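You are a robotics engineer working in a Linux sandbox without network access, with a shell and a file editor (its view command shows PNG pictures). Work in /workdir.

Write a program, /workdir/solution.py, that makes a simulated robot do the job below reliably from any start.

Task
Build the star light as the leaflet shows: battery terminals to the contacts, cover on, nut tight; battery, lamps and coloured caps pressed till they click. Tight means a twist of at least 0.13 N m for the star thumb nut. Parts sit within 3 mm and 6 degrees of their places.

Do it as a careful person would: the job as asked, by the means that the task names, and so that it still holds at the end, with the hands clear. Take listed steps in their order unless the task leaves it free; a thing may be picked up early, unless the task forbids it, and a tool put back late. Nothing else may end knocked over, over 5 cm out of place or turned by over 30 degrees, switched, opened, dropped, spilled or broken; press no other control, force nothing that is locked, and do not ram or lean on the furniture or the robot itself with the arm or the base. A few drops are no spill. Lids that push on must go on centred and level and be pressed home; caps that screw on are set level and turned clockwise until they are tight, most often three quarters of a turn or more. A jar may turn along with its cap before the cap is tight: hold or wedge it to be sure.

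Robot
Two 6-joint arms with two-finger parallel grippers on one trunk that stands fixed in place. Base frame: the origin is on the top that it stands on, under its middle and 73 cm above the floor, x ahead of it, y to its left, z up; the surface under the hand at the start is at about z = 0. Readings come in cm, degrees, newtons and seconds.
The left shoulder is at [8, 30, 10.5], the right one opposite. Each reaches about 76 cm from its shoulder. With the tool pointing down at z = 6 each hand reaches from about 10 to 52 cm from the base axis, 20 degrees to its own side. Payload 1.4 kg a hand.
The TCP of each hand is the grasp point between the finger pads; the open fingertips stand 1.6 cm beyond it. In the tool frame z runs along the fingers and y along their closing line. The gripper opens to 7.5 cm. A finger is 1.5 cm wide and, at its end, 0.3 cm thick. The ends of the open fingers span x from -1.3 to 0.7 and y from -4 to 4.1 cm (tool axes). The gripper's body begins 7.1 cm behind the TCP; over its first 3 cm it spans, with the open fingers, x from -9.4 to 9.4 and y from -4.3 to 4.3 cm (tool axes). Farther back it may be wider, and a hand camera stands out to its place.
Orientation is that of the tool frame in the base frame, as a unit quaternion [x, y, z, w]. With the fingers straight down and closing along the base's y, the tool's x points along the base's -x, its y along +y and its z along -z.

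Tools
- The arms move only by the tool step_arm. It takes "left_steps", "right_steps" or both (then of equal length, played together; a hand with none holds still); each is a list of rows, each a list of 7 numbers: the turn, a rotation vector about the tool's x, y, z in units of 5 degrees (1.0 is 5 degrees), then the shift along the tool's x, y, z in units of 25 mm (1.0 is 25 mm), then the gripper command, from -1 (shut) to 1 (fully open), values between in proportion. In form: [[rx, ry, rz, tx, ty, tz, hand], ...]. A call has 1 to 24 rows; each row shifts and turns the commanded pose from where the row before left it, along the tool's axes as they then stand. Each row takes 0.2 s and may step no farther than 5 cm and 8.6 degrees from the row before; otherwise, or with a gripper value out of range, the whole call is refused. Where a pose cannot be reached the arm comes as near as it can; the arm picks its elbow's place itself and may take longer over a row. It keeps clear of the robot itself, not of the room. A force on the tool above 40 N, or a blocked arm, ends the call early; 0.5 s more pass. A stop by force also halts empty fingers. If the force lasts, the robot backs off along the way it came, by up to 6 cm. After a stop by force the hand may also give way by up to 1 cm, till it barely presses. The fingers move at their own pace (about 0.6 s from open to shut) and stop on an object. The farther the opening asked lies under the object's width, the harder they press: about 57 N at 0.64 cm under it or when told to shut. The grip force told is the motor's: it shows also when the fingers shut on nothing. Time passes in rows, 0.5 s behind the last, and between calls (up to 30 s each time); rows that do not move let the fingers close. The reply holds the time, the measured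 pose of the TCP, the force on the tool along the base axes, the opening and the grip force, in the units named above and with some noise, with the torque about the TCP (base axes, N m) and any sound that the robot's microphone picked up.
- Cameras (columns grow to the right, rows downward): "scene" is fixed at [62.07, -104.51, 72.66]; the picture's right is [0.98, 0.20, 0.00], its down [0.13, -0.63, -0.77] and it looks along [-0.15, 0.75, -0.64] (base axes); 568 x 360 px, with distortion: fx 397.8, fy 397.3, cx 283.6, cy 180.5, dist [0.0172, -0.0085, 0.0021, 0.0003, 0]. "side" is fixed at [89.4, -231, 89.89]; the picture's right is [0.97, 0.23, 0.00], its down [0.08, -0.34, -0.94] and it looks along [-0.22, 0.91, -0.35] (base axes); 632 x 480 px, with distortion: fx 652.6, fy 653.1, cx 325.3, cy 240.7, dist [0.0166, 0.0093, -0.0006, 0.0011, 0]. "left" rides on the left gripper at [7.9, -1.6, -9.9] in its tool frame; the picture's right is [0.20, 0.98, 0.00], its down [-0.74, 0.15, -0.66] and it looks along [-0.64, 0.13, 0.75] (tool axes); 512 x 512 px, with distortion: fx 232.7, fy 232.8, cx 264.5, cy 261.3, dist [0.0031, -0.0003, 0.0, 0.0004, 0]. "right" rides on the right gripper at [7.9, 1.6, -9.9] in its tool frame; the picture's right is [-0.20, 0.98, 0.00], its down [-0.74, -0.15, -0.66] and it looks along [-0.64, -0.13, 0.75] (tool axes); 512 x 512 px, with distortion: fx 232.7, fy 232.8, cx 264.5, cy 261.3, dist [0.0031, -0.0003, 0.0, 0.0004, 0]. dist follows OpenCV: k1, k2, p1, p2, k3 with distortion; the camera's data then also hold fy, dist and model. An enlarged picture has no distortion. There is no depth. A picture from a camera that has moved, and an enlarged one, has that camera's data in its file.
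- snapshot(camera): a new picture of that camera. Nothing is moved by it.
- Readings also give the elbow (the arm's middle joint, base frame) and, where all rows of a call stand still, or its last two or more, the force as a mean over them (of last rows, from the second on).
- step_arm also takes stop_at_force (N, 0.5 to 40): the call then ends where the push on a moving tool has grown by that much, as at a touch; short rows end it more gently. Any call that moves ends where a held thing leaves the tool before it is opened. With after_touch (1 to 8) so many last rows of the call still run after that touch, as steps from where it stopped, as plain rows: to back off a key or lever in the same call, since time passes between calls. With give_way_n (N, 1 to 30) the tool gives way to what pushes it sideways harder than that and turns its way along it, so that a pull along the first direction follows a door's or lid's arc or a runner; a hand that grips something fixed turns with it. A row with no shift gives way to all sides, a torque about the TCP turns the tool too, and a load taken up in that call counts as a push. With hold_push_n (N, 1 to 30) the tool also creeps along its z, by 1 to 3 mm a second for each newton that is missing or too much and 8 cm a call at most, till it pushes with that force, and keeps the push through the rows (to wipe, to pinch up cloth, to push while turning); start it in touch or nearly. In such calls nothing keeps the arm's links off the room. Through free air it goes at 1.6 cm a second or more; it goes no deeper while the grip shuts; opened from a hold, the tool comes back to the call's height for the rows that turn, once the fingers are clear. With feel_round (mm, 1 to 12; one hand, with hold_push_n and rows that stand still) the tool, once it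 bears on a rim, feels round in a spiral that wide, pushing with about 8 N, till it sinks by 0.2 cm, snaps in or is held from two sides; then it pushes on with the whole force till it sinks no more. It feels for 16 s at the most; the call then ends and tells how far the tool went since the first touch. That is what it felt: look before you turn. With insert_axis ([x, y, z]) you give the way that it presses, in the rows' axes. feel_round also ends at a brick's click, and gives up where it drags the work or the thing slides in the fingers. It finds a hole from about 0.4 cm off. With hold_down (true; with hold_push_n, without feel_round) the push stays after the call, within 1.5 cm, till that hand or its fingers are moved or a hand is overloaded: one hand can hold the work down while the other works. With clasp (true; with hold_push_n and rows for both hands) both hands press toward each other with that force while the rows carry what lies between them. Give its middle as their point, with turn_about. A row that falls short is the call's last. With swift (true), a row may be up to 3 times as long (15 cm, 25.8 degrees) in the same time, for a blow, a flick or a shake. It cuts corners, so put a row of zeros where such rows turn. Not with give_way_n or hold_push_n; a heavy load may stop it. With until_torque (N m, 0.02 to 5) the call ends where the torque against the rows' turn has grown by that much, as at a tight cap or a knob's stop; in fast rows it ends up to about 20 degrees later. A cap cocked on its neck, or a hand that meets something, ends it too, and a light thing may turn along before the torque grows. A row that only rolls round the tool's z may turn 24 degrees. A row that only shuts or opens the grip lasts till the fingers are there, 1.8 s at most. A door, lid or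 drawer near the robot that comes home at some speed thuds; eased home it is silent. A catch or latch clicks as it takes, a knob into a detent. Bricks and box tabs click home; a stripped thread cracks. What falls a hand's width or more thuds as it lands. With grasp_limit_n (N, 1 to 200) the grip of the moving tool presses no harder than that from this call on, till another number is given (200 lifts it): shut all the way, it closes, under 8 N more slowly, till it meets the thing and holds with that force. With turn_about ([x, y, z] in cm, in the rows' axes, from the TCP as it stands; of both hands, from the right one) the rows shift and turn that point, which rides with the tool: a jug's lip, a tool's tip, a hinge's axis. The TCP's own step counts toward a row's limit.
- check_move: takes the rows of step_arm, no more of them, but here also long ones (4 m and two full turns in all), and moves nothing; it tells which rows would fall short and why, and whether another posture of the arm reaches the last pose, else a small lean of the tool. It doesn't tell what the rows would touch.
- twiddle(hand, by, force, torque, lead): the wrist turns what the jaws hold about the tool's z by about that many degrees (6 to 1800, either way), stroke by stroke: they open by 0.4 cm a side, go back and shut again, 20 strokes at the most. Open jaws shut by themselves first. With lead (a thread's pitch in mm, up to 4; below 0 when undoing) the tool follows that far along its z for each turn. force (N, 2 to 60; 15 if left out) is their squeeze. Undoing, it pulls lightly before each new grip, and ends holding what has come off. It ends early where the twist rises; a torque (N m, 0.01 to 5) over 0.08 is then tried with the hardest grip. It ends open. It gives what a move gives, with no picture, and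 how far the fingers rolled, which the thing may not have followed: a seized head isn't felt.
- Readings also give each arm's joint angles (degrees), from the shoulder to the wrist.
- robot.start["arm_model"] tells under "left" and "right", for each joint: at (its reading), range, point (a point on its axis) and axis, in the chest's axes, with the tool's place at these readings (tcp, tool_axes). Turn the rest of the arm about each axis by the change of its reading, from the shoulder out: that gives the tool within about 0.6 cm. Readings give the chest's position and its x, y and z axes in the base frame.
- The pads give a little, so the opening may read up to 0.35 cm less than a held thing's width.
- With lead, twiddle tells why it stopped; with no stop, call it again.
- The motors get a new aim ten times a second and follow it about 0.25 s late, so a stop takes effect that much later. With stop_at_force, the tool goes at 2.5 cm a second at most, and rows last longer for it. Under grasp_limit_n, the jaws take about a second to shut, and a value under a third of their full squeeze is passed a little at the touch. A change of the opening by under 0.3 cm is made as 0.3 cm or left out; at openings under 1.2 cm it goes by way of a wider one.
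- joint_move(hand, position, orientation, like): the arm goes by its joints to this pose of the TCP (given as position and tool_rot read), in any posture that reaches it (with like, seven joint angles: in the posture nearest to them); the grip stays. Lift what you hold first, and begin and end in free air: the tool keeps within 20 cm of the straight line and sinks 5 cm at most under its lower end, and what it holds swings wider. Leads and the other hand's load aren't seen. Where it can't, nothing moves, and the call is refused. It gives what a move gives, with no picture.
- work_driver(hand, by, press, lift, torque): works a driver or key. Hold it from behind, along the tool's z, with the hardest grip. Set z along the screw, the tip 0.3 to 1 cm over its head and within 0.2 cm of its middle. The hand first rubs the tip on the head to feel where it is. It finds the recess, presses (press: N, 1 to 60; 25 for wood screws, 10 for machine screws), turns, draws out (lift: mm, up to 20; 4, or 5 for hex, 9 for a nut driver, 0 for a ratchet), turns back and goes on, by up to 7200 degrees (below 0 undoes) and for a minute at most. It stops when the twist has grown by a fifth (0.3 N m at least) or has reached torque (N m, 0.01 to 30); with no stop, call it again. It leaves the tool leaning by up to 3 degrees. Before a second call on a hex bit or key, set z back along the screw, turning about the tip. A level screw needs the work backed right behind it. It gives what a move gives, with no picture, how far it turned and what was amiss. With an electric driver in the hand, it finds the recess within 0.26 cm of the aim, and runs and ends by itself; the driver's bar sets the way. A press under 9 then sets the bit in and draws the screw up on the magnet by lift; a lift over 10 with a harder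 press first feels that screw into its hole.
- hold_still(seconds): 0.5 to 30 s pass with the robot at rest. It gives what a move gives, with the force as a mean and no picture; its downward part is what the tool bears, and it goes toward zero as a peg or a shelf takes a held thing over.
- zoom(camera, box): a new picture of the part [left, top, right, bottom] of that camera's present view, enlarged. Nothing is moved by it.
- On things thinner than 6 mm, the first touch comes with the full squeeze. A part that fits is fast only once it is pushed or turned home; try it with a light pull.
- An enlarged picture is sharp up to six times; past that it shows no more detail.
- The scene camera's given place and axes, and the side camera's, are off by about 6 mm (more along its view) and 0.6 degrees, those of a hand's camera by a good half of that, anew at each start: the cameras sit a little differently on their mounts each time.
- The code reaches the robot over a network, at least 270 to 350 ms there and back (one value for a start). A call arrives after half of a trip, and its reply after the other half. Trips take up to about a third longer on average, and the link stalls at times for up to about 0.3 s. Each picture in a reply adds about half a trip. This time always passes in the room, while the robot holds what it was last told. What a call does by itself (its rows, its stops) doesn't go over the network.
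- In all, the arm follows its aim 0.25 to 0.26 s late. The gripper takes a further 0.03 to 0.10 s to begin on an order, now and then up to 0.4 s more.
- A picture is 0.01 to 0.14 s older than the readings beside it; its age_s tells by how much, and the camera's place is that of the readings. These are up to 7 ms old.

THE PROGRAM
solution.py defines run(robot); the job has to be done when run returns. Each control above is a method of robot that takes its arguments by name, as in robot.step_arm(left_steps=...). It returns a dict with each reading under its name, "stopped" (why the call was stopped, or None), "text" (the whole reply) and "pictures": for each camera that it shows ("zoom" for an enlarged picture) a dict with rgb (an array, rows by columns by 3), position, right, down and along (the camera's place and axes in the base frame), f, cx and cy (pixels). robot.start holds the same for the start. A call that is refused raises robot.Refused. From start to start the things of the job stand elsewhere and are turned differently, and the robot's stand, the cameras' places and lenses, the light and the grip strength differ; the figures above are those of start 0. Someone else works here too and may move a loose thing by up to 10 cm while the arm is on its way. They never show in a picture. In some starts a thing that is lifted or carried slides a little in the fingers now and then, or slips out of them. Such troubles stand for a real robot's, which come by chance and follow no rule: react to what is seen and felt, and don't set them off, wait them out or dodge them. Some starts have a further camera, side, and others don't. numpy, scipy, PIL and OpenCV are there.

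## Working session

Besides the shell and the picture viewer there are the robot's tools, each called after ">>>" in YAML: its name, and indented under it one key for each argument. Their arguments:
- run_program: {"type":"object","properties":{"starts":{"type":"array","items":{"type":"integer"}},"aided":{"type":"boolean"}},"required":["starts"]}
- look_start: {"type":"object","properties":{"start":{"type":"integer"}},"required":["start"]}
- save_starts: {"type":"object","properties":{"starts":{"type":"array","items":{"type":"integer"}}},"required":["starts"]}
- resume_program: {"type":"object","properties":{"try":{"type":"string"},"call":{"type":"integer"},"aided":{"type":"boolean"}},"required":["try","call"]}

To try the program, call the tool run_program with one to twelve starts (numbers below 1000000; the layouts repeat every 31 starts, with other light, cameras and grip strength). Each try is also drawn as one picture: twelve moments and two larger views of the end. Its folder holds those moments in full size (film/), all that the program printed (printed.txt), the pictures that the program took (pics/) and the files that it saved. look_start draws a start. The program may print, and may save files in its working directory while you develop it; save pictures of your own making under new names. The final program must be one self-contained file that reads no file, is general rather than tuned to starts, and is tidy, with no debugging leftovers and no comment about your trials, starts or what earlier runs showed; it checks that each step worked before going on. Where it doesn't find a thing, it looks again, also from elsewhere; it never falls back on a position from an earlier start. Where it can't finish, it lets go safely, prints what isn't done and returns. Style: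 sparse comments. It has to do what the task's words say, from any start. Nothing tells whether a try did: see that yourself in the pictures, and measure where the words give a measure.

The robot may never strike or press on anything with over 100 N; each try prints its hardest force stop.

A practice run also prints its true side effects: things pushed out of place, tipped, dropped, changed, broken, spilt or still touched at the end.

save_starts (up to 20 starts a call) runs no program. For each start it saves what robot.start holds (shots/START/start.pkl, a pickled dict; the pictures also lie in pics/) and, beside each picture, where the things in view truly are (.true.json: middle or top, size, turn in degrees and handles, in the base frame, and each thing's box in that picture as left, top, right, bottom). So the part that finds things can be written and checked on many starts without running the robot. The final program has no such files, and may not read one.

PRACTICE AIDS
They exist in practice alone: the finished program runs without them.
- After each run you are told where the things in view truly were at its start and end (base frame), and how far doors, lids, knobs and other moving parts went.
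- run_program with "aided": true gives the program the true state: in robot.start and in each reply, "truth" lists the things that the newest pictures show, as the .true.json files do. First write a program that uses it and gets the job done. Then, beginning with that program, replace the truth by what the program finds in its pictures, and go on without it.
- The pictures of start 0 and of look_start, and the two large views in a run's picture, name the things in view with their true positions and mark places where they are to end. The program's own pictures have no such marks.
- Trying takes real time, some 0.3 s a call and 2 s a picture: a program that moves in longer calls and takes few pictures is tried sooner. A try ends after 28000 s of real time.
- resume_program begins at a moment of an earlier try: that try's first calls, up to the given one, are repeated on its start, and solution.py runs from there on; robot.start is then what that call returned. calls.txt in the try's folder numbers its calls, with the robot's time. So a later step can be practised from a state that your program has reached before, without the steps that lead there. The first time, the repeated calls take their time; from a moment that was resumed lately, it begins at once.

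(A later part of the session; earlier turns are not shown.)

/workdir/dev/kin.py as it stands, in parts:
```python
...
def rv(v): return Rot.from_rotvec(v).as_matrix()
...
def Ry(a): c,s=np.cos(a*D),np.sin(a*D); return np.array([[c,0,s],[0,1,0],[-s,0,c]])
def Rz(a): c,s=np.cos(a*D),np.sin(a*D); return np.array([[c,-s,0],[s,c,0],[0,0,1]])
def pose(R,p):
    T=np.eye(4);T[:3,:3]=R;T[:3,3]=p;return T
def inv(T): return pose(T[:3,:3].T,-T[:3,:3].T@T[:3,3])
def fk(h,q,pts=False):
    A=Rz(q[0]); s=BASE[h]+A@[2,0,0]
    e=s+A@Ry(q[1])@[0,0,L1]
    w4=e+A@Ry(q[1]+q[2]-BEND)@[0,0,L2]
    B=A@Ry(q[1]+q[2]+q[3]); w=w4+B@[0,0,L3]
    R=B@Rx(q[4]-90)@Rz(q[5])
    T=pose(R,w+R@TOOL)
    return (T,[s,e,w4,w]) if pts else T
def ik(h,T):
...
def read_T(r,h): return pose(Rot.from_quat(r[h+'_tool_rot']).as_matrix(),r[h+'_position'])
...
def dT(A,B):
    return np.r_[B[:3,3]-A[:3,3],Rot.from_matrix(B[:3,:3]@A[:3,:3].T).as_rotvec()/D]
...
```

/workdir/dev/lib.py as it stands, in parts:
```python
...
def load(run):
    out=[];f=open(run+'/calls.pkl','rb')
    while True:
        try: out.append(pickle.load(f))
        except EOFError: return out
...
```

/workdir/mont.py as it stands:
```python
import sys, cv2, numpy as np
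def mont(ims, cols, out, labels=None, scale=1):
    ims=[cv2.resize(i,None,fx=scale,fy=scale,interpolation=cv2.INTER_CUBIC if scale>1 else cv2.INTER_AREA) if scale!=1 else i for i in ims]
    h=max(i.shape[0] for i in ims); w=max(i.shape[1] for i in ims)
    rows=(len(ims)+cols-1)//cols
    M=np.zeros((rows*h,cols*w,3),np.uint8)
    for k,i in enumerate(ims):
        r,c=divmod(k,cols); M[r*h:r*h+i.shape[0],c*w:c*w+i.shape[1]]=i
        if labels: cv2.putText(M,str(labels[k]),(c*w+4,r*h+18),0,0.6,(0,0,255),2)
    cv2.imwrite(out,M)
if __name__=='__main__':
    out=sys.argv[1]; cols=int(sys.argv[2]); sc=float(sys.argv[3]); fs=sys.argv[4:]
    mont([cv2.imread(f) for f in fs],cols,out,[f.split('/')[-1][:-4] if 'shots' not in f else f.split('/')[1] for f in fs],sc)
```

View /workdir/view/a.png

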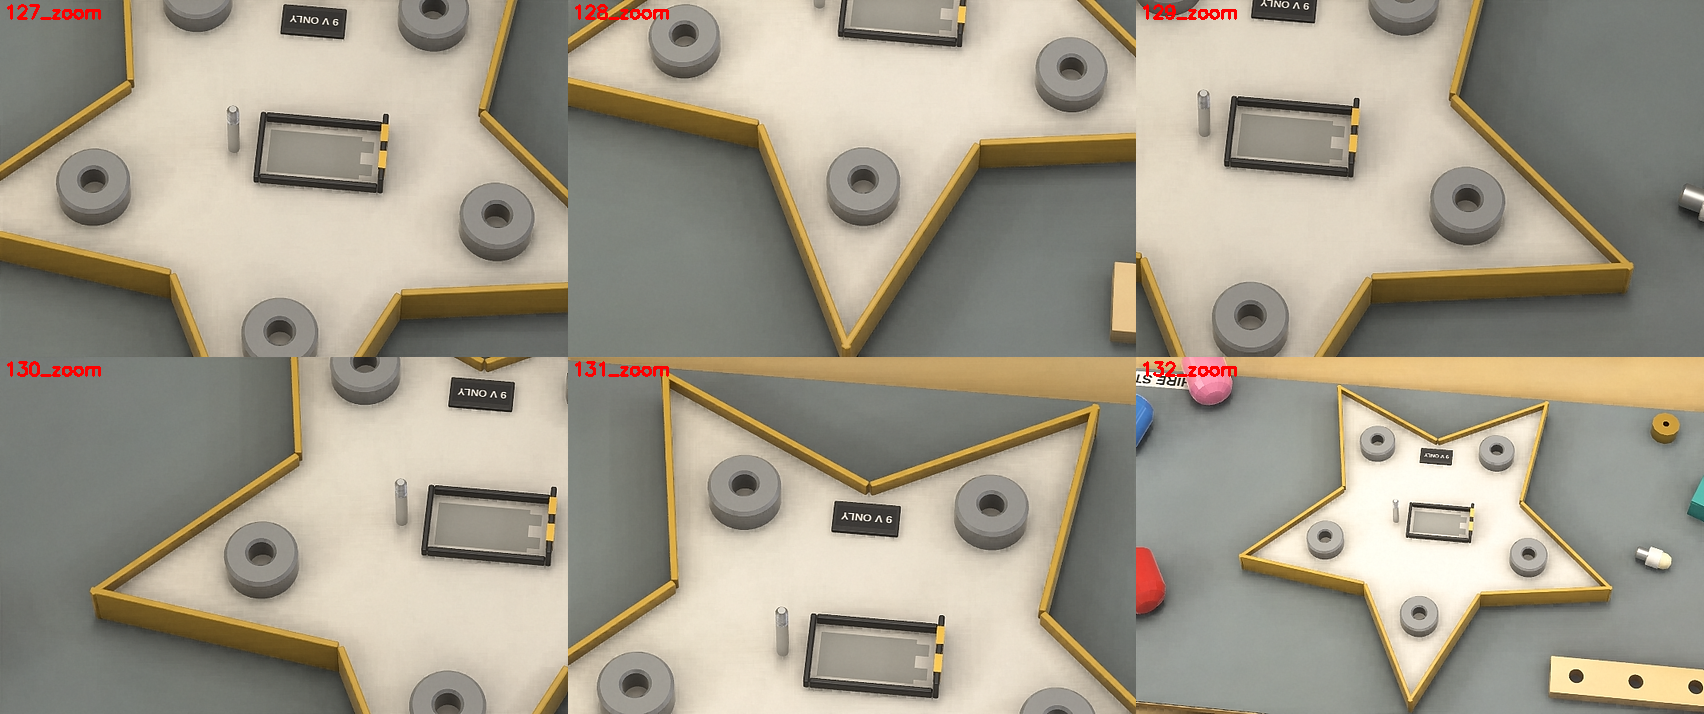

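View /workdir/view/b.png

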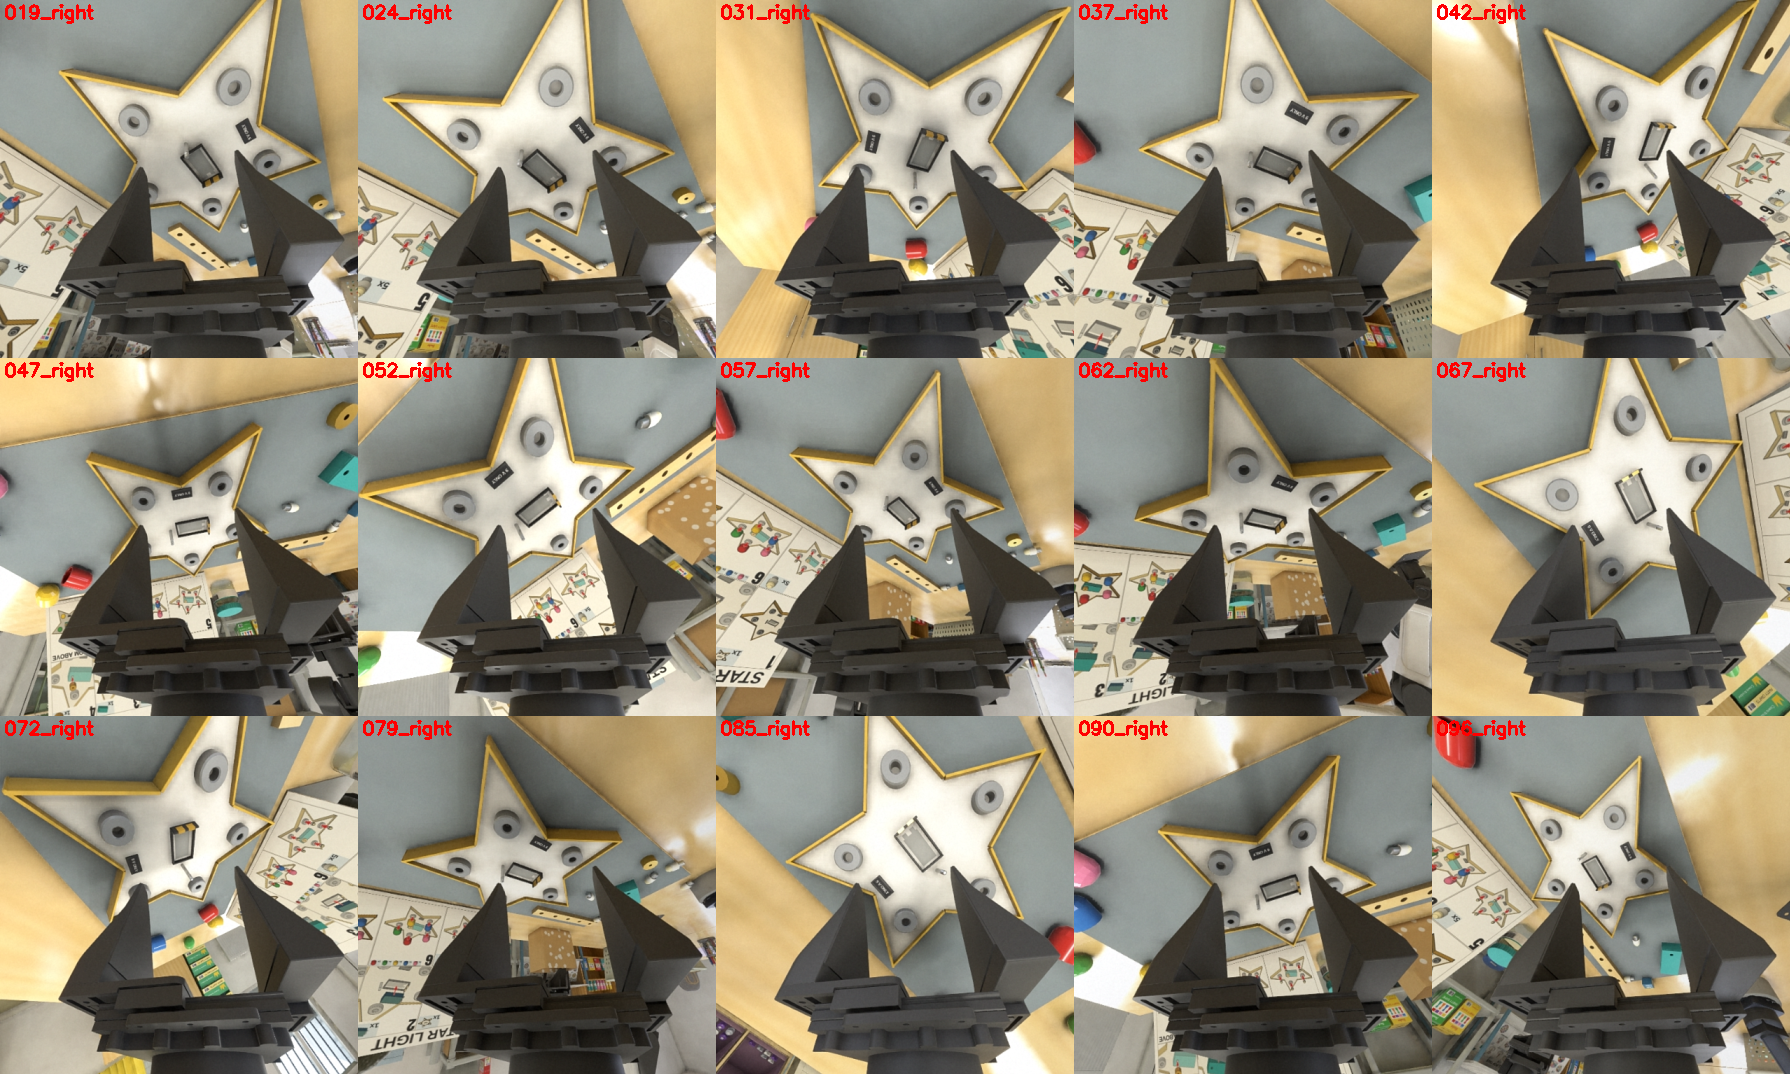

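```bash
cd /workdir; cat > dev/vis0.py <<'E'
import cv2,json,numpy as np
from scipy.spatial import ConvexHull
from scipy.ndimage import gaussian_filter1d
from kin import *
MIX=np.array([[.2,.2,.2],[.8,-.8,0],[.5,.5,-1]],np.float32)
def loadpic(p):
    c=json.load(open(p[:-4]+'.json'))
    for k in('position','right','down','along'): c[k]=np.array(c[k])
    c['rgb']=cv2.imread(p)[:,:,::-1].copy();return c
class View:
    def __init__(s,c):
        R=np.c_[c['right'],c['down'],c['along']];u,_,v=np.linalg.svd(R)
        s.T=pose(u@v,c['position']);s.f=c['f'];s.c=np.array([c['cx'],c['cy']]);s.rgb=c['rgb']
        if 'dist' in c:
            K=np.array([[s.f,0,c['cx']],[0,c['fy'],c['cy']],[0,0,1]]);N=K.copy();N[1,1]=s.f
            s.rgb=cv2.undistort(s.rgb,K,np.array(c['dist'],float),None,N)
        s.c=s.c-HALF
        s.feat=s.rgb.astype(np.float32)@MIX.T;s.size=np.array(s.rgb.shape[1::-1])
    def proj(s,P,T=None):
        T=s.T if T is None else T
        X=(P-T[:3,3])@T[:3,:3];return X[...,:2]/X[...,2:]*s.f+s.c
    def rays(s,uv,T=None):
        T=s.T if T is None else T
        return np.c_[(uv-s.c)/s.f,np.ones(len(uv))]@T[:3,:3].T
HALF=0.5
class Solid:
    def __init__(s,V,col,edges=True):
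        s.V=V=np.array(V,float);s.col=col;h=ConvexHull(V);s.use=edges
        s.planes=np.unique(h.equations.round(6),axis=0)
        E=[]
        for i,(t,nb) in enumerate(zip(h.simplices,h.neighbors)):
            for k,j in enumerate(nb):
                if j>i and h.equations[i,:3]@h.equations[j,:3]<.9999:
                    a,b=np.delete(t,k);E.append((a,b,i,j))
        E=np.array(E);s.a,s.b=E[:,0],E[:,1];s.p1,s.p2=h.equations[E[:,2]],h.equations[E[:,3]]
        s.mid=V.mean(0);s.rad=np.linalg.norm(V-s.mid,axis=1).max()
def box(x0,x1,y0,y1,z0,z1): return np.array([[x,y,z] for x in(x0,x1) for y in(y0,y1) for z in(z0,z1)])
def lathe(prof,at=(0,0),n=24):
    a=np.arange(n)*2*np.pi/n
    return np.vstack([np.c_[at[0]+r*np.cos(a),at[1]+r*np.sin(a),np.full(n,z)] for r,z in prof])
def cast(solids,o,d):
    best=np.full(len(d),np.inf);idx=np.full(len(d),-1);dd=(d*d).sum(1)
    for k,s in enumerate(solids):
        m=s.mid-o;near=np.nonzero(m@m-(d@m)**2/dd<s.rad**2)[0]
        if not len(near): continue
        den=d[near]@s.planes[:,:3].T;t=-(s.planes[:,:3]@o+s.planes[:,3])/np.where(np.abs(den)<1e-9,1e-9,den)
        t0=np.where(den<0,t,-np.inf).max(1);t1=np.where(den>=0,t,np.inf).min(1)
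        hit=(t0<t1)&(t0>0)&(t0<best[near]);best[near[hit]]=t0[hit];idx[near[hit]]=k
    return idx,best
def outline(solids,v,T,step=5,gap=1.2):
    o=T[:3,3];out=[]
    for k,s in enumerate(solids):
        if not s.use: continue
        m=(s.p1[:,:3]@o+s.p1[:,3])*(s.p2[:,:3]@o+s.p2[:,3])<0
        m&=((s.V[s.a]-o)@T[:3,2]>1)&((s.V[s.b]-o)@T[:3,2]>1)
        if not m.any(): continue
        ia,ib=s.a[m],s.b[m];a,b=v.proj(s.V[ia],T),v.proj(s.V[ib],T);L=np.linalg.norm(b-a,axis=1)+1e-9
        cum=np.r_[0,np.cumsum(np.minimum(L,1500))];x=np.arange(step/2,cum[-1],step);e=np.searchsorted(cum,x)-1;t=(x-cum[e])/(cum[e+1]-cum[e])
        n=(b-a)[:,::-1]*[1,-1]/L[:,None];n*=np.sign(((a-v.proj(s.mid,T))*n).sum(1))[:,None]
        out.append(np.c_[s.V[ia[e]]*(1-t[:,None])+s.V[ib[e]]*t[:,None],n[e],np.full(len(e),k),ia[e],ib[e],t])
    A=np.vstack(out);uv=v.proj(A[:,:3],T);A=A[((uv>3)&(uv<v.size-4)).all(1)];uv=v.proj(A[:,:3],T)
    i1,_=cast(solids,o,v.rays(uv-gap*A[:,3:5],T));i2,_=cast(solids,o,v.rays(uv+gap*A[:,3:5],T))
    cols=np.array([s.col if s.col is not None else (np.nan,)*3 for s in solids]+[(np.nan,)*3],float)@MIX.T
    dc=cols[i2]-cols[i1];ok=(i1==A[:,5])&(np.linalg.norm(dc,axis=1)>12)
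    return A[ok],dc[ok]
def profile(v,uv,n,dc,L,sig=1.):
    x=np.arange(-L-3,L+4,dtype=np.float32);t=n[:,::-1]*[1,-1];S=0
    for o in(-1.2,0,1.2):
        p=(uv+o*t)[:,None]+x[None,:,None]*n[:,None]
        S=S+cv2.remap(v.feat,p[...,0].astype(np.float32),p[...,1].astype(np.float32),cv2.INTER_LINEAR,borderMode=cv2.BORDER_REPLICATE)/3
    G=gaussian_filter1d(S,sig,axis=1,order=1)[:,3:-3]*sig*3
    m=np.linalg.norm(dc,axis=1);u=dc/m[:,None];g=(G*u[:,None]).sum(2)
    cos=g/(np.linalg.norm(G,axis=2)+1)
    return np.maximum(g,0)*np.maximum(cos,0)**2/m[:,None]
def peaks(R,L,w):
    x=np.arange(-L,L+1);pk=np.zeros_like(R,bool);pk[:,1:-1]=(R[:,1:-1]>=R[:,:-2])&(R[:,1:-1]>R[:,2:])
    S=np.where(pk,np.minimum(R,.7)*np.exp(-.5*(x/w)**2),0);j=np.clip(S.argmax(1),1,2*L-1);i=np.arange(len(R))
    a,b,c=R[i,j-1],R[i,j],R[i,j+1]
    return x[j]+np.clip(.5*(a-c)/np.minimum(a-2*b+c,-1e-6),-.5,.5),np.where(pk[i,j]&(b>.15),np.minimum(b/.5,1),0)
def nudge(T,x): return T@pose(rv(x[3:]*D),x[:3])
def jac(v,T,P):
    u0=v.proj(P,T);return np.stack([(v.proj(P,nudge(T,e*1e-3))-u0)*1e3 for e in np.eye(6)],2)
def fit(solids,v,T,sig,sched=(24,12,6,4,3,3)):
    x0=T.copy();rng=np.random.default_rng(0)
    for it,L in enumerate(sched):
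        A,dc=outline(solids,v,T);P,n=A[:,:3],A[:,3:5];uv=v.proj(P,T)
        J=np.einsum('ni,nij->nj',n,jac(v,T,P))
        R=profile(v,uv,n,dc,L,1+L/24)
        if L>=12:
            Rs=np.minimum(R,.6);mu=np.zeros(6);C=np.diag(sig**2)*(L/24)**2;i=np.arange(len(P))
            for sm in (4,3,2,1.5,1):
                Q=gaussian_filter1d(Rs,sm,axis=1);X=rng.multivariate_normal(mu,C,1500)
                sc=Q[i,np.clip(np.rint(X@J.T).astype(int)+L,0,2*L)].sum(1);top=X[np.argsort(-sc)[:40]];mu=top[:10].mean(0);C=np.cov(top.T)*1.2+1e-6*np.eye(6)
            T=nudge(T,mu);continue
        d,w=peaks(R,L,L/1.5);x=np.zeros(6)
        for k in range(5):
            r=d-J@x;W=w/(1+(r/max(.6,L/5))**2)**2
            H=J.T@(J*W[:,None])+np.diag(1/sig**2);x=np.linalg.solve(H,J.T@(W*d))
        T=nudge(T,x)
    return T,dict(A=A,d=r,w=W,J=J,q=W.mean(),H=H)
def draw(v,T,info,sc=1):
    im=cv2.resize(v.rgb[:,:,::-1],None,fx=sc,fy=sc,interpolation=cv2.INTER_CUBIC)
    for p,w in zip((v.proj(info['A'][:,:3],T)+.5)*sc-.5,info['w']): cv2.circle(im,tuple(np.rint(p*16).astype(int)),12,(0,200,0) if w>.3 else (0,0,255),-1,cv2.LINE_AA,4)
    return im
GOLD,WHITE,GREY,MAT,BLACK,WOOD=(190,150,55),(215,210,200),(135,135,135),(115,125,128),(45,45,45),(225,185,120)
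P0=dict(R=15.9,r=7.6,t=.3,top=3.1,floor=1.3,sr=8.5,sd=1.57,sh=2.6,hx0=-3.6,hx1=2.,hy=1.55,hh=2.,hw=.3,cy=1.75,ch=3.,stx=3.2,str=.25,ly=-5.5,lw=1.35,lh=.75,hole=.5,ch1=.12)
def star(p):
    S=[];pts=[(p['R'] if k%2==0 else p['r'])*np.array([np.cos((90+36*k)*D),np.sin((90+36*k)*D)]) for k in range(11)]
    for a,b in zip(pts,pts[1:]):
        n=(b-a)[::-1]*[1,-1];n*=p['t']/2/np.linalg.norm(n)
        S.append(Solid([[*(e+s*n),z] for e in(a,b) for s in(1,-1) for z in(.9,p['top'])],GOLD))
    for k in range(0,10,2): S.append(Solid([[*e,z] for e in(pts[k],pts[k+1],pts[(k-1)%10],[0,0]) for z in(.9,p['floor'])],WHITE,False))
    for k in range(5):
        c=pts[2*k]*p['sr']/p['R']
        S.append(Solid(lathe([(p['sd'],p['floor']),(p['sd'],p['sh']-.15),(p['sd']-p['ch1'],p['sh'])],c),GREY))
    f=p['floor'];w=p['hw']
    for b in(box(p['hx0'],p['hx1'],p['hy']-w,p['hy'],f,p['hh']),box(p['hx0'],p['hx1'],-p['hy'],w-p['hy'],f,p['hh']),box(p['hx1']-w,p['hx1'],-p['hy'],p['hy'],f,p['hh'])): S.append(Solid(b,BLACK))
    S.append(Solid(box(p['hx0'],p['hx0']+w,-p['cy'],p['cy'],f,p['ch']),None,False))
    S.append(Solid(box(-p['lw'],p['lw'],p['ly']-p['lh'],p['ly']+p['lh'],f,f+.1),BLACK))
    S.append(Solid(lathe([(p['str'],f),(p['str'],5.5),(.15,5.7)],(p['stx'],0),12),(170,170,170)))
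    S.append(Solid(box(-34,34,-15,17,0,.9),MAT,False))
    return S
E
cat > dev/t1.py <<'E'
import sys;sys.path[:0]=['/workdir/dev','/workdir']
from vis0 import *
from mont import mont
import glob
W=pose(Rz(-45),[42.5,-18.3,0]);S=star(P0);ims=[]
for f in ['runs/006_start20/pics/132_zoom.png','runs/006_start20/pics/127_zoom.png','runs/003_start0/pics/006_zoom.png','runs/003_start0/pics/007_zoom.png']:
    v=View(loadpic('/workdir/'+f));T=inv(W)@v.T
    for k in range(2): T,i=fit(S,v,T,np.array([1.5,1.5,1.5,.2,.2,1]),(60,24,12,6,4,3))
    print(dT(inv(W)@v.T,T).round(2),i['q']);ims.append(draw(v,T,i,1.5))
mont(ims,2,'/workdir/view/a.png')
E
python3 dev/t1.py
```

```text
[-0.15 -1.62 -0.6   0.3  -0.53 -0.16] 0.1825853251301429
[ 0.45 -9.36 -0.31  4.28 -0.27 -0.26] 0.1588148804314839
[-1.38  1.38 -1.16  0.32  0.01 -0.03] 0.17645757061999087
[-2.55  1.08 -1.24  0.57 -0.4  -0.28] 0.11584384888017461
```

View /workdir/view/a.png

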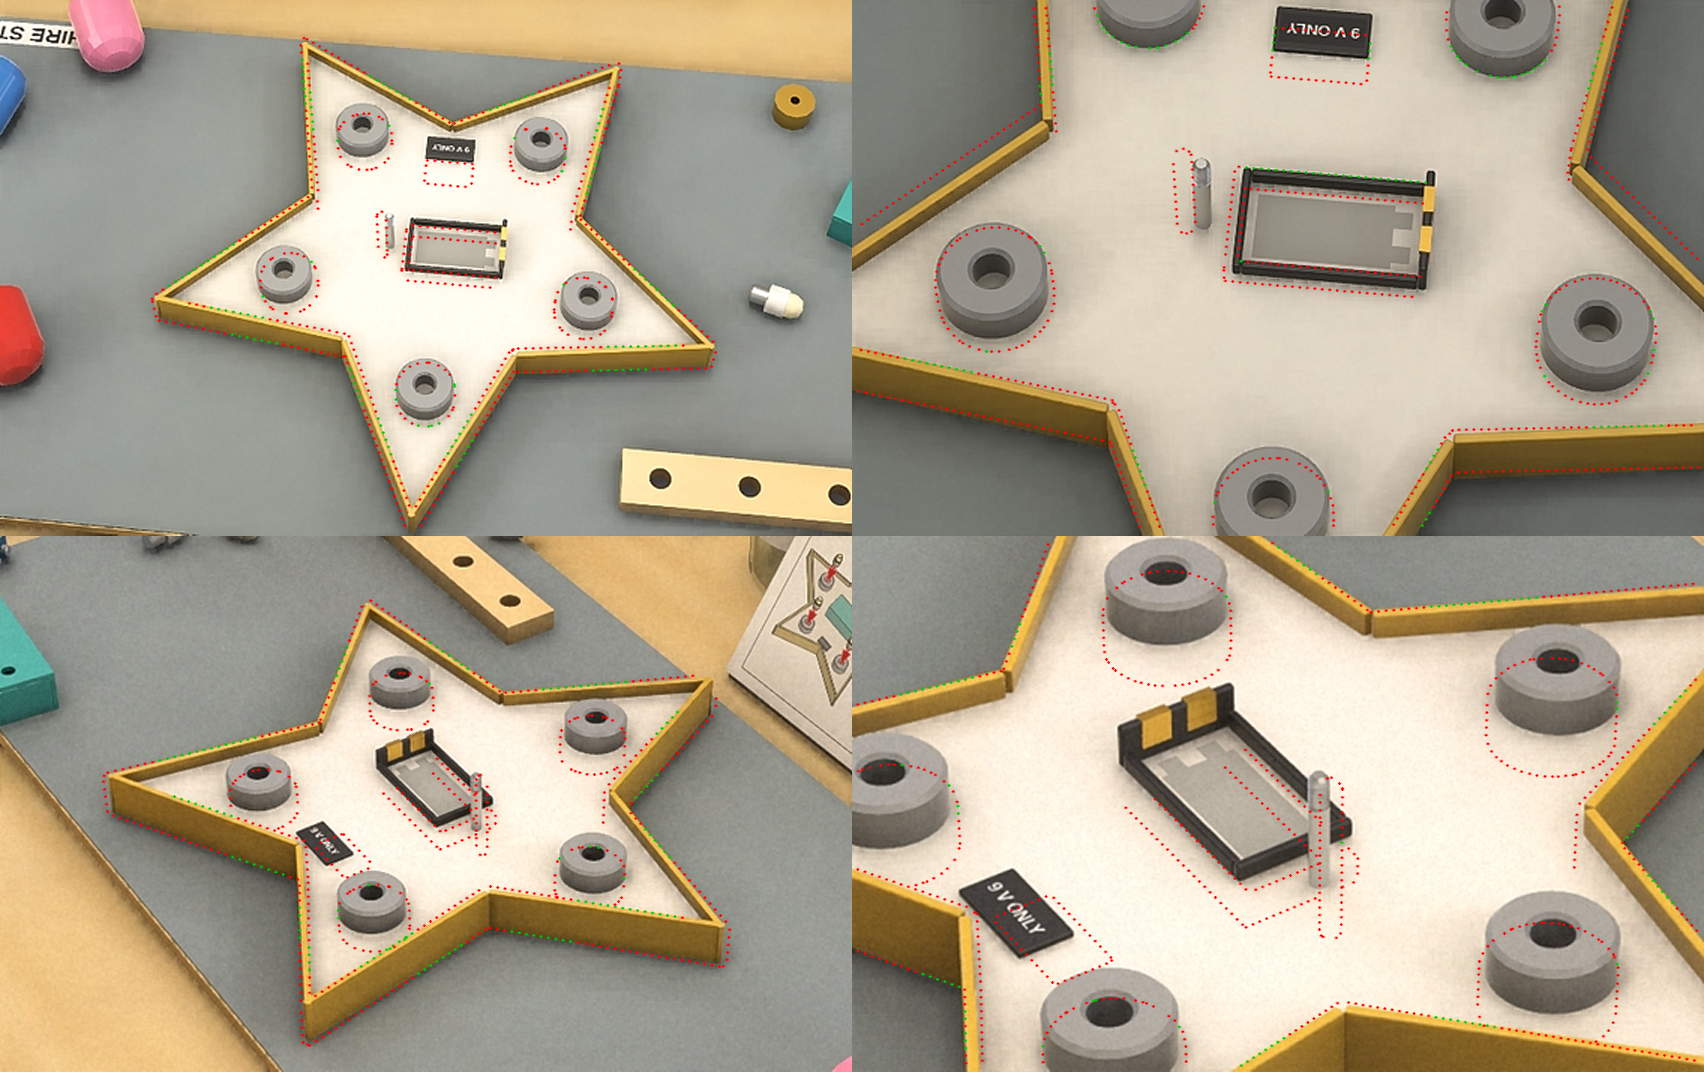

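```bash
cd /workdir; cat > dev/ba.py <<'E'
from vis0 import *
def bundle(model,p,views,Ts,sigs,free,sched,psig=.3,anchor=None):
    """joint fit of model parameters and camera poses"""
    p=dict(p);Ts=list(Ts);T0=list(Ts) if anchor is None else anchor;n=len(free)
    for L in sched:
        S=model(p);dS=[model({**p,k:p[k]+1e-3}) for k in free];blocks=[]
        for v,T in zip(views,Ts):
            A,dc=outline(S,v,T);P,nn=A[:,:3],A[:,3:5];uv=v.proj(P,T)
            J=np.einsum('ni,nij->nj',nn,jac(v,T,P));K=np.zeros((len(P),n));k,ia,ib=A[:,5:8].astype(int).T;t=A[:,8:9]
            off=np.cumsum([0]+[len(s.V) for s in S])
            for j,S2 in enumerate(dS):
                V=np.vstack([s.V for s in S2]);K[:,j]=((v.proj(V[off[k]+ia]*(1-t)+V[off[k]+ib]*t,T)-uv)*nn).sum(1)*1e3
            d,w=peaks(profile(v,uv,nn,dc,L,1+L/24),L,L/1.5);blocks.append((J,K,d,w,A))
        x=np.zeros(n+6*len(views))
        for it in range(6):
            H=np.zeros((len(x),)*2);g=np.zeros(len(x));H[:n,:n]=np.eye(n)/psig**2;infos=[]
            for i,(J,K,d,w,A) in enumerate(blocks):
                ix=np.r_[0:n,n+6*i:n+6*i+6];M=np.c_[K,J];r=d-M@x[ix];W=w/(1+(r/max(.6,L/(2+it)))**2)**2
                H[np.ix_(ix,ix)]+=M.T@(M*W[:,None]);g[ix]+=M.T@(W*d);e=inv(T0[i])@Ts[i];e=dT(np.eye(4),e)
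                H[ix[n:],ix[n:]]+=1/sigs[i]**2;g[ix[n:]]-=e/sigs[i]**2;infos.append(dict(A=A,w=W,d=r,q=W.mean()))
            x=np.linalg.solve(H,g)
        for j,k in enumerate(free): p[k]+=x[j]
        Ts=[nudge(T,x[n+6*i:n+6*i+6]) for i,T in enumerate(Ts)]
    return p,Ts,infos
E
cat > dev/t1.py <<'E'
import sys;sys.path[:0]=['/workdir/dev','/workdir']
from ba import *
from mont import mont
import glob
W=pose(Rz(-45),[42.5,-18.3,0]);ims=[]
p=dict(P0,floor=2.5,sh=3.7,hh=3.1,ch=3.9,ly=-6,stx=2.8,R=15.85,hx0=-3.7,hx1=1.75,top=3.2);S=star(p)
fs=sorted(glob.glob('/workdir/runs/006_start20/pics/*zoom.png'))[-6:]+sorted(glob.glob('/workdir/runs/006_start3/pics/*zoom.png'))[-6:]+['/workdir/runs/003_start0/pics/006_zoom.png','/workdir/runs/003_start0/pics/007_zoom.png']
V=[View(loadpic(f)) for f in fs];T0=[inv(W)@v.T for v in V];sg=np.array([1.5,1.5,1.5,.2,.2,1])
Ts=[fit(S,v,T,sg,(60,24,12,12))[0] for v,T in zip(V,T0)]
free=[k for k in p if k not in('cy','ch','hole','R')]
p,Ts,I=bundle(star,p,V,Ts,[sg*.3]*len(V),free,(12,10,8,6,4,3,3),anchor=T0)
print({k:round(float(v),3) for k,v in p.items()});print([round(i['q'],2) for i in I])
mont([draw(V[k],Ts[k],I[k],1.5) for k in(0,5,6,13)],2,'/workdir/view/a.png')
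E
python3 dev/t1.py
```

```text
Traceback (most recent call last):
  File "/workdir/dev/t1.py", line 9, in <module>
    Ts=[fit(S,v,T,sg,(60,24,12,12))[0] for v,T in zip(V,T0)]
        ~~~^^^^^^^^^^^^^^^^^^^^^^^^
  File "/workdir/dev/vis0.py", line 100, in fit
    return T,dict(A=A,d=r,w=W,J=J,q=W.mean(),H=H)
                        ^
UnboundLocalError: cannot access local variable 'r' where it is not associated with a value
```

View /workdir/view/a.png

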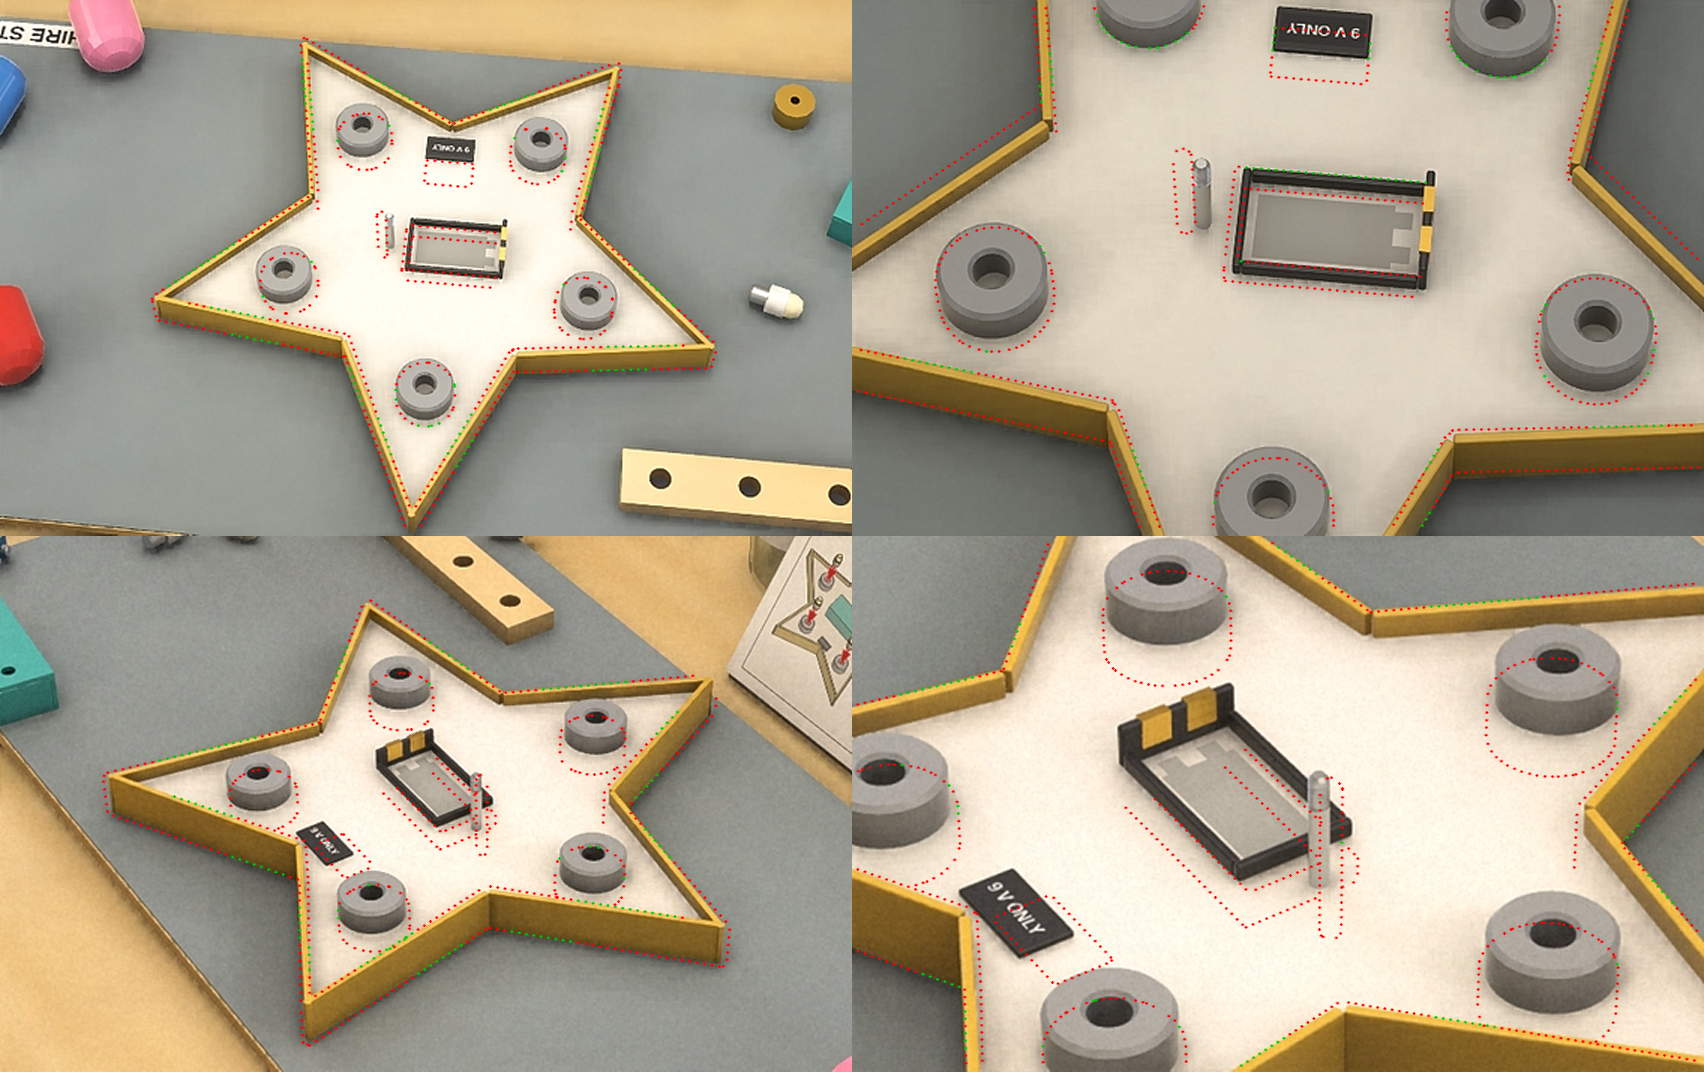

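```bash
cd /workdir; sed -i 's/(60,24,12,12))/(60,24,12,12,8))/' dev/t1.py; sed -i 's/1.5) for k in(0,5,6,13)/1.2) for k in(0,5,6,13)/' dev/t1.py; time python3 dev/t1.py
```

```text
{'R': 15.85, 'r': 7.916, 't': 0.288, 'top': 3.057, 'floor': 2.406, 'sr': 8.832, 'sd': 1.558, 'sh': 3.594, 'hx0': -3.7, 'hx1': 1.805, 'hy': 1.598, 'hh': 2.857, 'hw': 0.215, 'cy': 1.75, 'ch': 3.9, 'stx': 2.815, 'str': 0.257, 'ly': -6.569, 'lw': 1.405, 'lh': 0.758, 'hole': 0.5, 'ch1': 0.151}
[np.float64(0.71), np.float64(0.69), np.float64(0.7), np.float64(0.78), np.float64(0.65), np.float64(0.73), np.float64(0.37), np.float64(0.51), np.float64(0.3), np.float64(0.53), np.float64(0.32), np.float64(0.36), np.float64(0.71), np.float64(0.67)]
real	0m6.203s
user	0m9.172s
sys	0m0.128s
```

```bash
cd /workdir; export OMP_NUM_THREADS=1 OPENBLAS_NUM_THREADS=1; cat > dev/t2.py <<'E'
import sys;sys.path[:0]=['/workdir/dev','/workdir']
from ba import *
from mont import mont
import glob,pickle
np.set_printoptions(suppress=True,linewidth=200,precision=2)
W=pose(Rz(-45),[42.5,-18.3,0]);ims=[]
p={'R': 15.85, 'r': 7.916, 't': 0.288, 'top': 3.057, 'floor': 2.406, 'sr': 8.832, 'sd': 1.558, 'sh': 3.594, 'hx0': -3.7, 'hx1': 1.805, 'hy': 1.598, 'hh': 2.857, 'hw': 0.215, 'cy': 1.75, 'ch': 3.9, 'stx': 2.815, 'str': 0.257, 'ly': -6.569, 'lw': 1.405, 'lh': 0.758, 'hole': 0.5, 'ch1': 0.151}
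S=star(p);out={}
for run in ('006_start3','006_start20'):
    for f in sorted(glob.glob(f'/workdir/runs/{run}/pics/*right.png'))[-40:]:
        v=View(loadpic(f));T0=inv(W)@v.T
        T,i=fit(S,v,T0,np.array([.7,.7,.7,2.5,2.5,2.5]),(40,24,12,6,4,3))
        out[f]=(T0,T,i['q']);print(f[-13:],dT(T0,T),round(i['q'],2))
pickle.dump(out,open('/workdir/dev/t2.pkl','wb'))
E
time python3 dev/t2.py | awk 'NR%3==1'
```

```text
019_right.png [ 0.4  -0.2   0.78 -2.25 -1.2   0.39] 0.61
027_right.png [ 0.32 -0.02  0.61 -1.98 -1.19  0.47] 0.63
037_right.png [ 0.03 -0.26  0.78 -1.93 -1.34  0.47] 0.6
044_right.png [-0.36  0.42 -0.05 -2.45 -0.94  0.03] 0.58
052_right.png [-0.33 -0.15  0.59 -2.67 -0.97  0.29] 0.64
060_right.png [-0.49  0.14  0.43 -3.09 -1.27 -0.35] 0.59
067_right.png [-0.25  0.69  0.07 -2.79 -0.32  0.17] 0.58
075_right.png [-0.03  0.53 -0.35 -2.38 -1.13 -0.74] 0.66
085_right.png [-0.1   0.81  0.   -2.65 -0.45  0.48] 0.74
093_right.png [-0.33  0.33 -0.26 -2.5  -1.2  -0.62] 0.62
101_right.png [-0.12 -0.26  0.76 -2.15 -1.56  0.51] 0.6
110_right.png [ 0.16 -0.27  0.78 -1.65 -1.45  0.21] 0.64
118_right.png [-0.11  0.77  0.07 -2.84 -0.02  0.61] 0.56
125_right.png [-0.29 -0.43  0.54 -2.49 -1.11  0.02] 0.64
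024_right.png [ 0.1   0.61  0.08 -2.61 -1.09 -0.18] 0.66
033_right.png [ 0.42 -0.04 -1.01 -3.06 -1.08 -0.14] 0.66
042_right.png [ 0.43  0.46 -0.56 -3.38  0.21 -0.47] 0.62
049_right.png [ 0.69  0.09 -0.99 -2.87 -0.99 -0.82] 0.64
057_right.png [-0.01  0.73 -0.   -3.29 -0.42 -0.16] 0.61
065_right.png [ 0.63  0.34 -0.27 -3.08 -1.06 -0.36] 0.66
072_right.png [ 0.72  0.36 -0.85 -3.03 -0.18 -1.42] 0.67
083_right.png [ 0.83  0.06 -1.08 -2.63 -0.41 -1.26] 0.68
090_right.png [ 0.38  0.69  0.01 -2.92 -0.93  0.14] 0.59
099_right.png [ 0.44  0.81  0.31 -1.3  -2.52  0.23] 0.59
106_right.png [ 0.47 -0.06 -1.13 -2.96 -0.85 -0.39] 0.66
114_right.png [-0.04  0.85 -0.   -2.99 -0.87  0.2 ] 0.65
123_right.png [ 0.57  0.51  0.14 -2.15 -1.32 -0.8 ] 0.6
real	0m10.841s
user	0m10.618s
sys	0m0.264s
```

```bash
cd /workdir; export OMP_NUM_THREADS=1 OPENBLAS_NUM_THREADS=1; cat > dev/t3.py <<'E'
import sys;sys.path[:0]=['/workdir/dev','/workdir']
from ba import *
import glob,pickle
np.set_printoptions(suppress=True,linewidth=200,precision=2)
p={'R': 15.85, 'r': 7.916, 't': 0.288, 'top': 3.057, 'floor': 2.406, 'sr': 8.832, 'sd': 1.558, 'sh': 3.594, 'hx0': -3.7, 'hx1': 1.805, 'hy': 1.598, 'hh': 2.857, 'hw': 0.215, 'cy': 1.75, 'ch': 3.9, 'stx': 2.815, 'str': 0.257, 'ly': -6.569, 'lw': 1.405, 'lh': 0.758, 'hole': 0.5, 'ch1': 0.151}
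o=pickle.load(open('/workdir/dev/t2.pkl','rb'));fs=list(o)
V=[View(loadpic(f)) for f in fs];Ts=[o[f][1] for f in fs]
W=pose(Rz(-45),[42.5,-18.3,0])
f2=sorted(glob.glob('/workdir/runs/006_start20/pics/*zoom.png'))[-6:]+['/workdir/runs/003_start0/pics/006_zoom.png','/workdir/runs/003_start0/pics/007_zoom.png']
V2=[View(loadpic(f)) for f in f2];T2=[fit(star(p),v,inv(W)@v.T,np.array([1.5,1.5,1.5,.2,.2,1]),(60,24,12,12,6,4))[0] for v in V2]
free=[k for k in p if k not in('cy','ch','hole','R','hx0')]
p,Ts,I=bundle(star,p,V+V2,Ts+T2,[np.ones(6)]*88,free,(3,3,3))
print({k:round(float(v),3) for k,v in p.items()})
pickle.dump({f:(o[f][0],T) for f,T in zip(fs,Ts)},open('/workdir/dev/t3.pkl','wb'))
E
python3 dev/t3.py
cat > dev/t4.py <<'E'
import sys;sys.path[:0]=['/workdir/dev','/workdir']
from lib import *
from scipy.optimize import least_squares
o=pickle.load(open('/workdir/dev/t3.pkl','rb'));W=pose(Rz(-45),[42.5,-18.3,0])
def nudge(T,x): return T@pose(rv(x[3:]*D),x[:3])
def grav(q):
    T,(s,e,w4,w)=fk('right',q,True);n=Rz(q[0])[:,1];B=Rz(q[0])@Ry(q[1]+q[2]+q[3])
    ms=[(1.5,(s+e)/2),(1.0,(e+w4)/2),(.5,(w4+w)/2+2*B[:,0]),(.4,w+T[:3,2]*1),(.7,w+T[:3,2]*8+T[:3,0]*.5)]
    ax=[(s,n,0),(e,n,1),(w4,n,2),(w,B[:,0],3),(w,T[:3,2],4)]
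    return np.array([0]+[sum(np.cross(c-p,[0,0,-m*.0981])@a for m,c in ms[k:]) for p,a,k in ax])
for run in ('006_start3','006_start20'):
    calls=load('/workdir/runs/'+run);sn=[c for c in calls if c[1]=='snapshot'][-40:];mv=[calls[c[0]-1][3] for c in sn]
    print(list(sn[0][3]))
    fs=[f for f in o if run+'/' in f]
    C=[W@o[f][0] for f in fs];Tt=[read_T(r,'right') for r in mv]
    M=np.array([inv(t)@c for t,c in zip(Tt,C)]);print('mount sd',M[:,:3,3].std(0));M=M.mean(0);u,_,vv=np.linalg.svd(M[:3,:3]);M[:3,:3]=u@vv
    Q=[ik('right',c@inv(M)) for c in C];G=[grav(q) for q in Q];obs=[W@o[f][1] for f in fs]
    prev=[Q[0]]+Q[:-1];dirs=[np.sign(a-b) for a,b in zip(Q,prev)]
    def res(x,use,full=False):
        off,k,b,mt,ws,dr=x[:6],x[6:12],x[12:18],x[18:24],x[24:28],x[28:34];r=[]
        for q,g,ob,d in zip(Q,G,obs,dirs):
            Tm=fk('right',q+off+use[0]*k*g+use[1]*b*np.tanh(g/.05)+use[2]*dr*d)
            S=pose(np.eye(3),[42.5,-18.3,0]);ob=S@pose(Rz(ws[3]),ws[:3])@inv(S)@ob
            e=dT(Tm,ob@inv(nudge(M,mt)));r.append(np.r_[Tm[:3,:3].T@e[:3],Tm[:3,:3].T@e[3:]])
        r=np.array(r)
        if full: return r
        return np.r_[(r/[.05,.05,.05,.15,.15,.15]).ravel(),off/2,k/1,b/1,mt/.35,ws/[.2,.2,.1,.3],dr]
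    for use in ((0,0,0),(1,0,0),(1,1,0),(1,1,1)):
        s=least_squares(res,np.zeros(34),args=(use,));x=s.x
        print(run,use,'rms',res(x,use,True).std(0),'\n  off',x[:6],'k',x[6:12],'b',x[12:18],'\n  mt',x[18:24],'ws',x[24:28],'dir',x[28:])
E
python3 dev/t4.py
```

```text
{'R': 15.85, 'r': 7.93, 't': 0.308, 'top': 3.017, 'floor': 2.354, 'sr': 8.831, 'sd': 1.566, 'sh': 3.51, 'hx0': -3.7, 'hx1': 1.824, 'hy': 1.61, 'hh': 2.722, 'hw': 0.244, 'cy': 1.75, 'ch': 3.9, 'stx': 2.802, 'str': 0.244, 'ly': -6.573, 'lw': 1.398, 'lh': 0.745, 'hole': 0.5, 'ch1': 0.148}
['stopped', 'text', 'taken', 'pictures']
mount sd [0.05 0.05 0.02]
006_start3 (0, 0, 0) rms [0.05 0.05 0.04 0.14 0.14 0.14] 
  off [ 0.36 -0.24  0.87  0.88  2.17 -0.07] k [ 0. -0.  0. -0.  0.  0.] b [ 0. -0. -0.  0.  0. -0.] 
  mt [ 0.32  0.02 -0.68 -0.07 -0.13 -0.22] ws [-0.65 -0.25  0.04  0.05] dir [0. 0. 0. 0. 0. 0.]
006_start3 (1, 0, 0) rms [0.05 0.05 0.03 0.13 0.12 0.13] 
  off [ 0.39 -0.2   0.42  1.02  2.19 -0.02] k [ 0.    0.01  0.03  0.45  0.17 -0.3 ] b [-0. -0.  0. -0. -0.  0.] 
  mt [ 0.32 -0.05 -0.59 -0.04 -0.09 -0.18] ws [-0.59 -0.22  0.    0.03] dir [0. 0. 0. 0. 0. 0.]
006_start3 (1, 1, 0) rms [0.05 0.04 0.03 0.12 0.12 0.13] 
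  off [ 0.4  -0.15  0.31  1.03  2.2  -0.02] k [ 0.    0.01  0.03  0.33 -0.16 -0.01] b [ 0.   -0.04  0.08  0.05  0.09 -0.12] 
  mt [ 0.32 -0.06 -0.58 -0.04 -0.08 -0.17] ws [-0.58 -0.21 -0.    0.03] dir [0. 0. 0. 0. 0. 0.]
006_start3 (1, 1, 1) rms [0.04 0.03 0.03 0.12 0.1  0.1 ] 
  off [ 0.38  0.01 -0.2   1.1   2.2  -0.05] k [-0.    0.01  0.11  0.17 -0.27 -0.01] b [-0.    0.   -0.05  0.05  0.06 -0.24] 
  mt [ 0.32 -0.04 -0.63 -0.06 -0.07 -0.17] ws [-0.51 -0.2   0.05  0.04] dir [-0.09 -0.03  0.   -0.04 -0.06 -0.06]
['stopped', 'text', 'taken', 'pictures']
mount sd [0.06 0.04 0.02]
006_start20 (0, 0, 0) rms [0.05 0.05 0.05 0.14 0.13 0.15] 
  off [ 0.58 -0.15  0.63  1.68  2.26  0.69] k [ 0. -0. -0.  0.  0.  0.] b [-0.  0. -0. -0. -0.  0.] 
  mt [-0.21  0.1   0.46 -0.04 -0.17 -0.06] ws [-0.91 -0.21  0.08 -0.13] dir [0. 0. 0. 0. 0. 0.]
006_start20 (1, 0, 0) rms [0.05 0.05 0.04 0.11 0.12 0.14] 
  off [ 0.61 -0.06  1.08  1.83  2.29  0.75] k [ 0.   -0.01 -0.14  0.57  0.22 -0.13] b [ 0.  0.  0.  0. -0.  0.] 
  mt [-0.21  0.03  0.54 -0.02 -0.13 -0.02] ws [-0.87 -0.19  0.05 -0.15] dir [0. 0. 0. 0. 0. 0.]
006_start20 (1, 1, 0) rms [0.05 0.05 0.04 0.11 0.11 0.14] 
  off [ 0.62 -0.04  0.79  1.84  2.29  0.75] k [-0.   -0.01 -0.12  0.41 -0.01 -0.  ] b [ 0.   -0.01  0.2   0.06  0.06 -0.04] 
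  mt [-0.21  0.03  0.55 -0.02 -0.12 -0.01] ws [-0.87 -0.18  0.05 -0.15] dir [0. 0. 0. 0. 0. 0.]
006_start20 (1, 1, 1) rms [0.05 0.04 0.03 0.11 0.09 0.1 ] 
  off [0.61 0.13 0.31 1.89 2.3  0.73] k [ 0.   -0.01 -0.05  0.24 -0.24 -0.01] b [-0.    0.03  0.08  0.06  0.05 -0.12] 
  mt [-0.21  0.05  0.49 -0.05 -0.11 -0.  ] ws [-0.79 -0.17  0.1  -0.14] dir [-0.11 -0.04  0.   -0.03 -0.08 -0.03]
```

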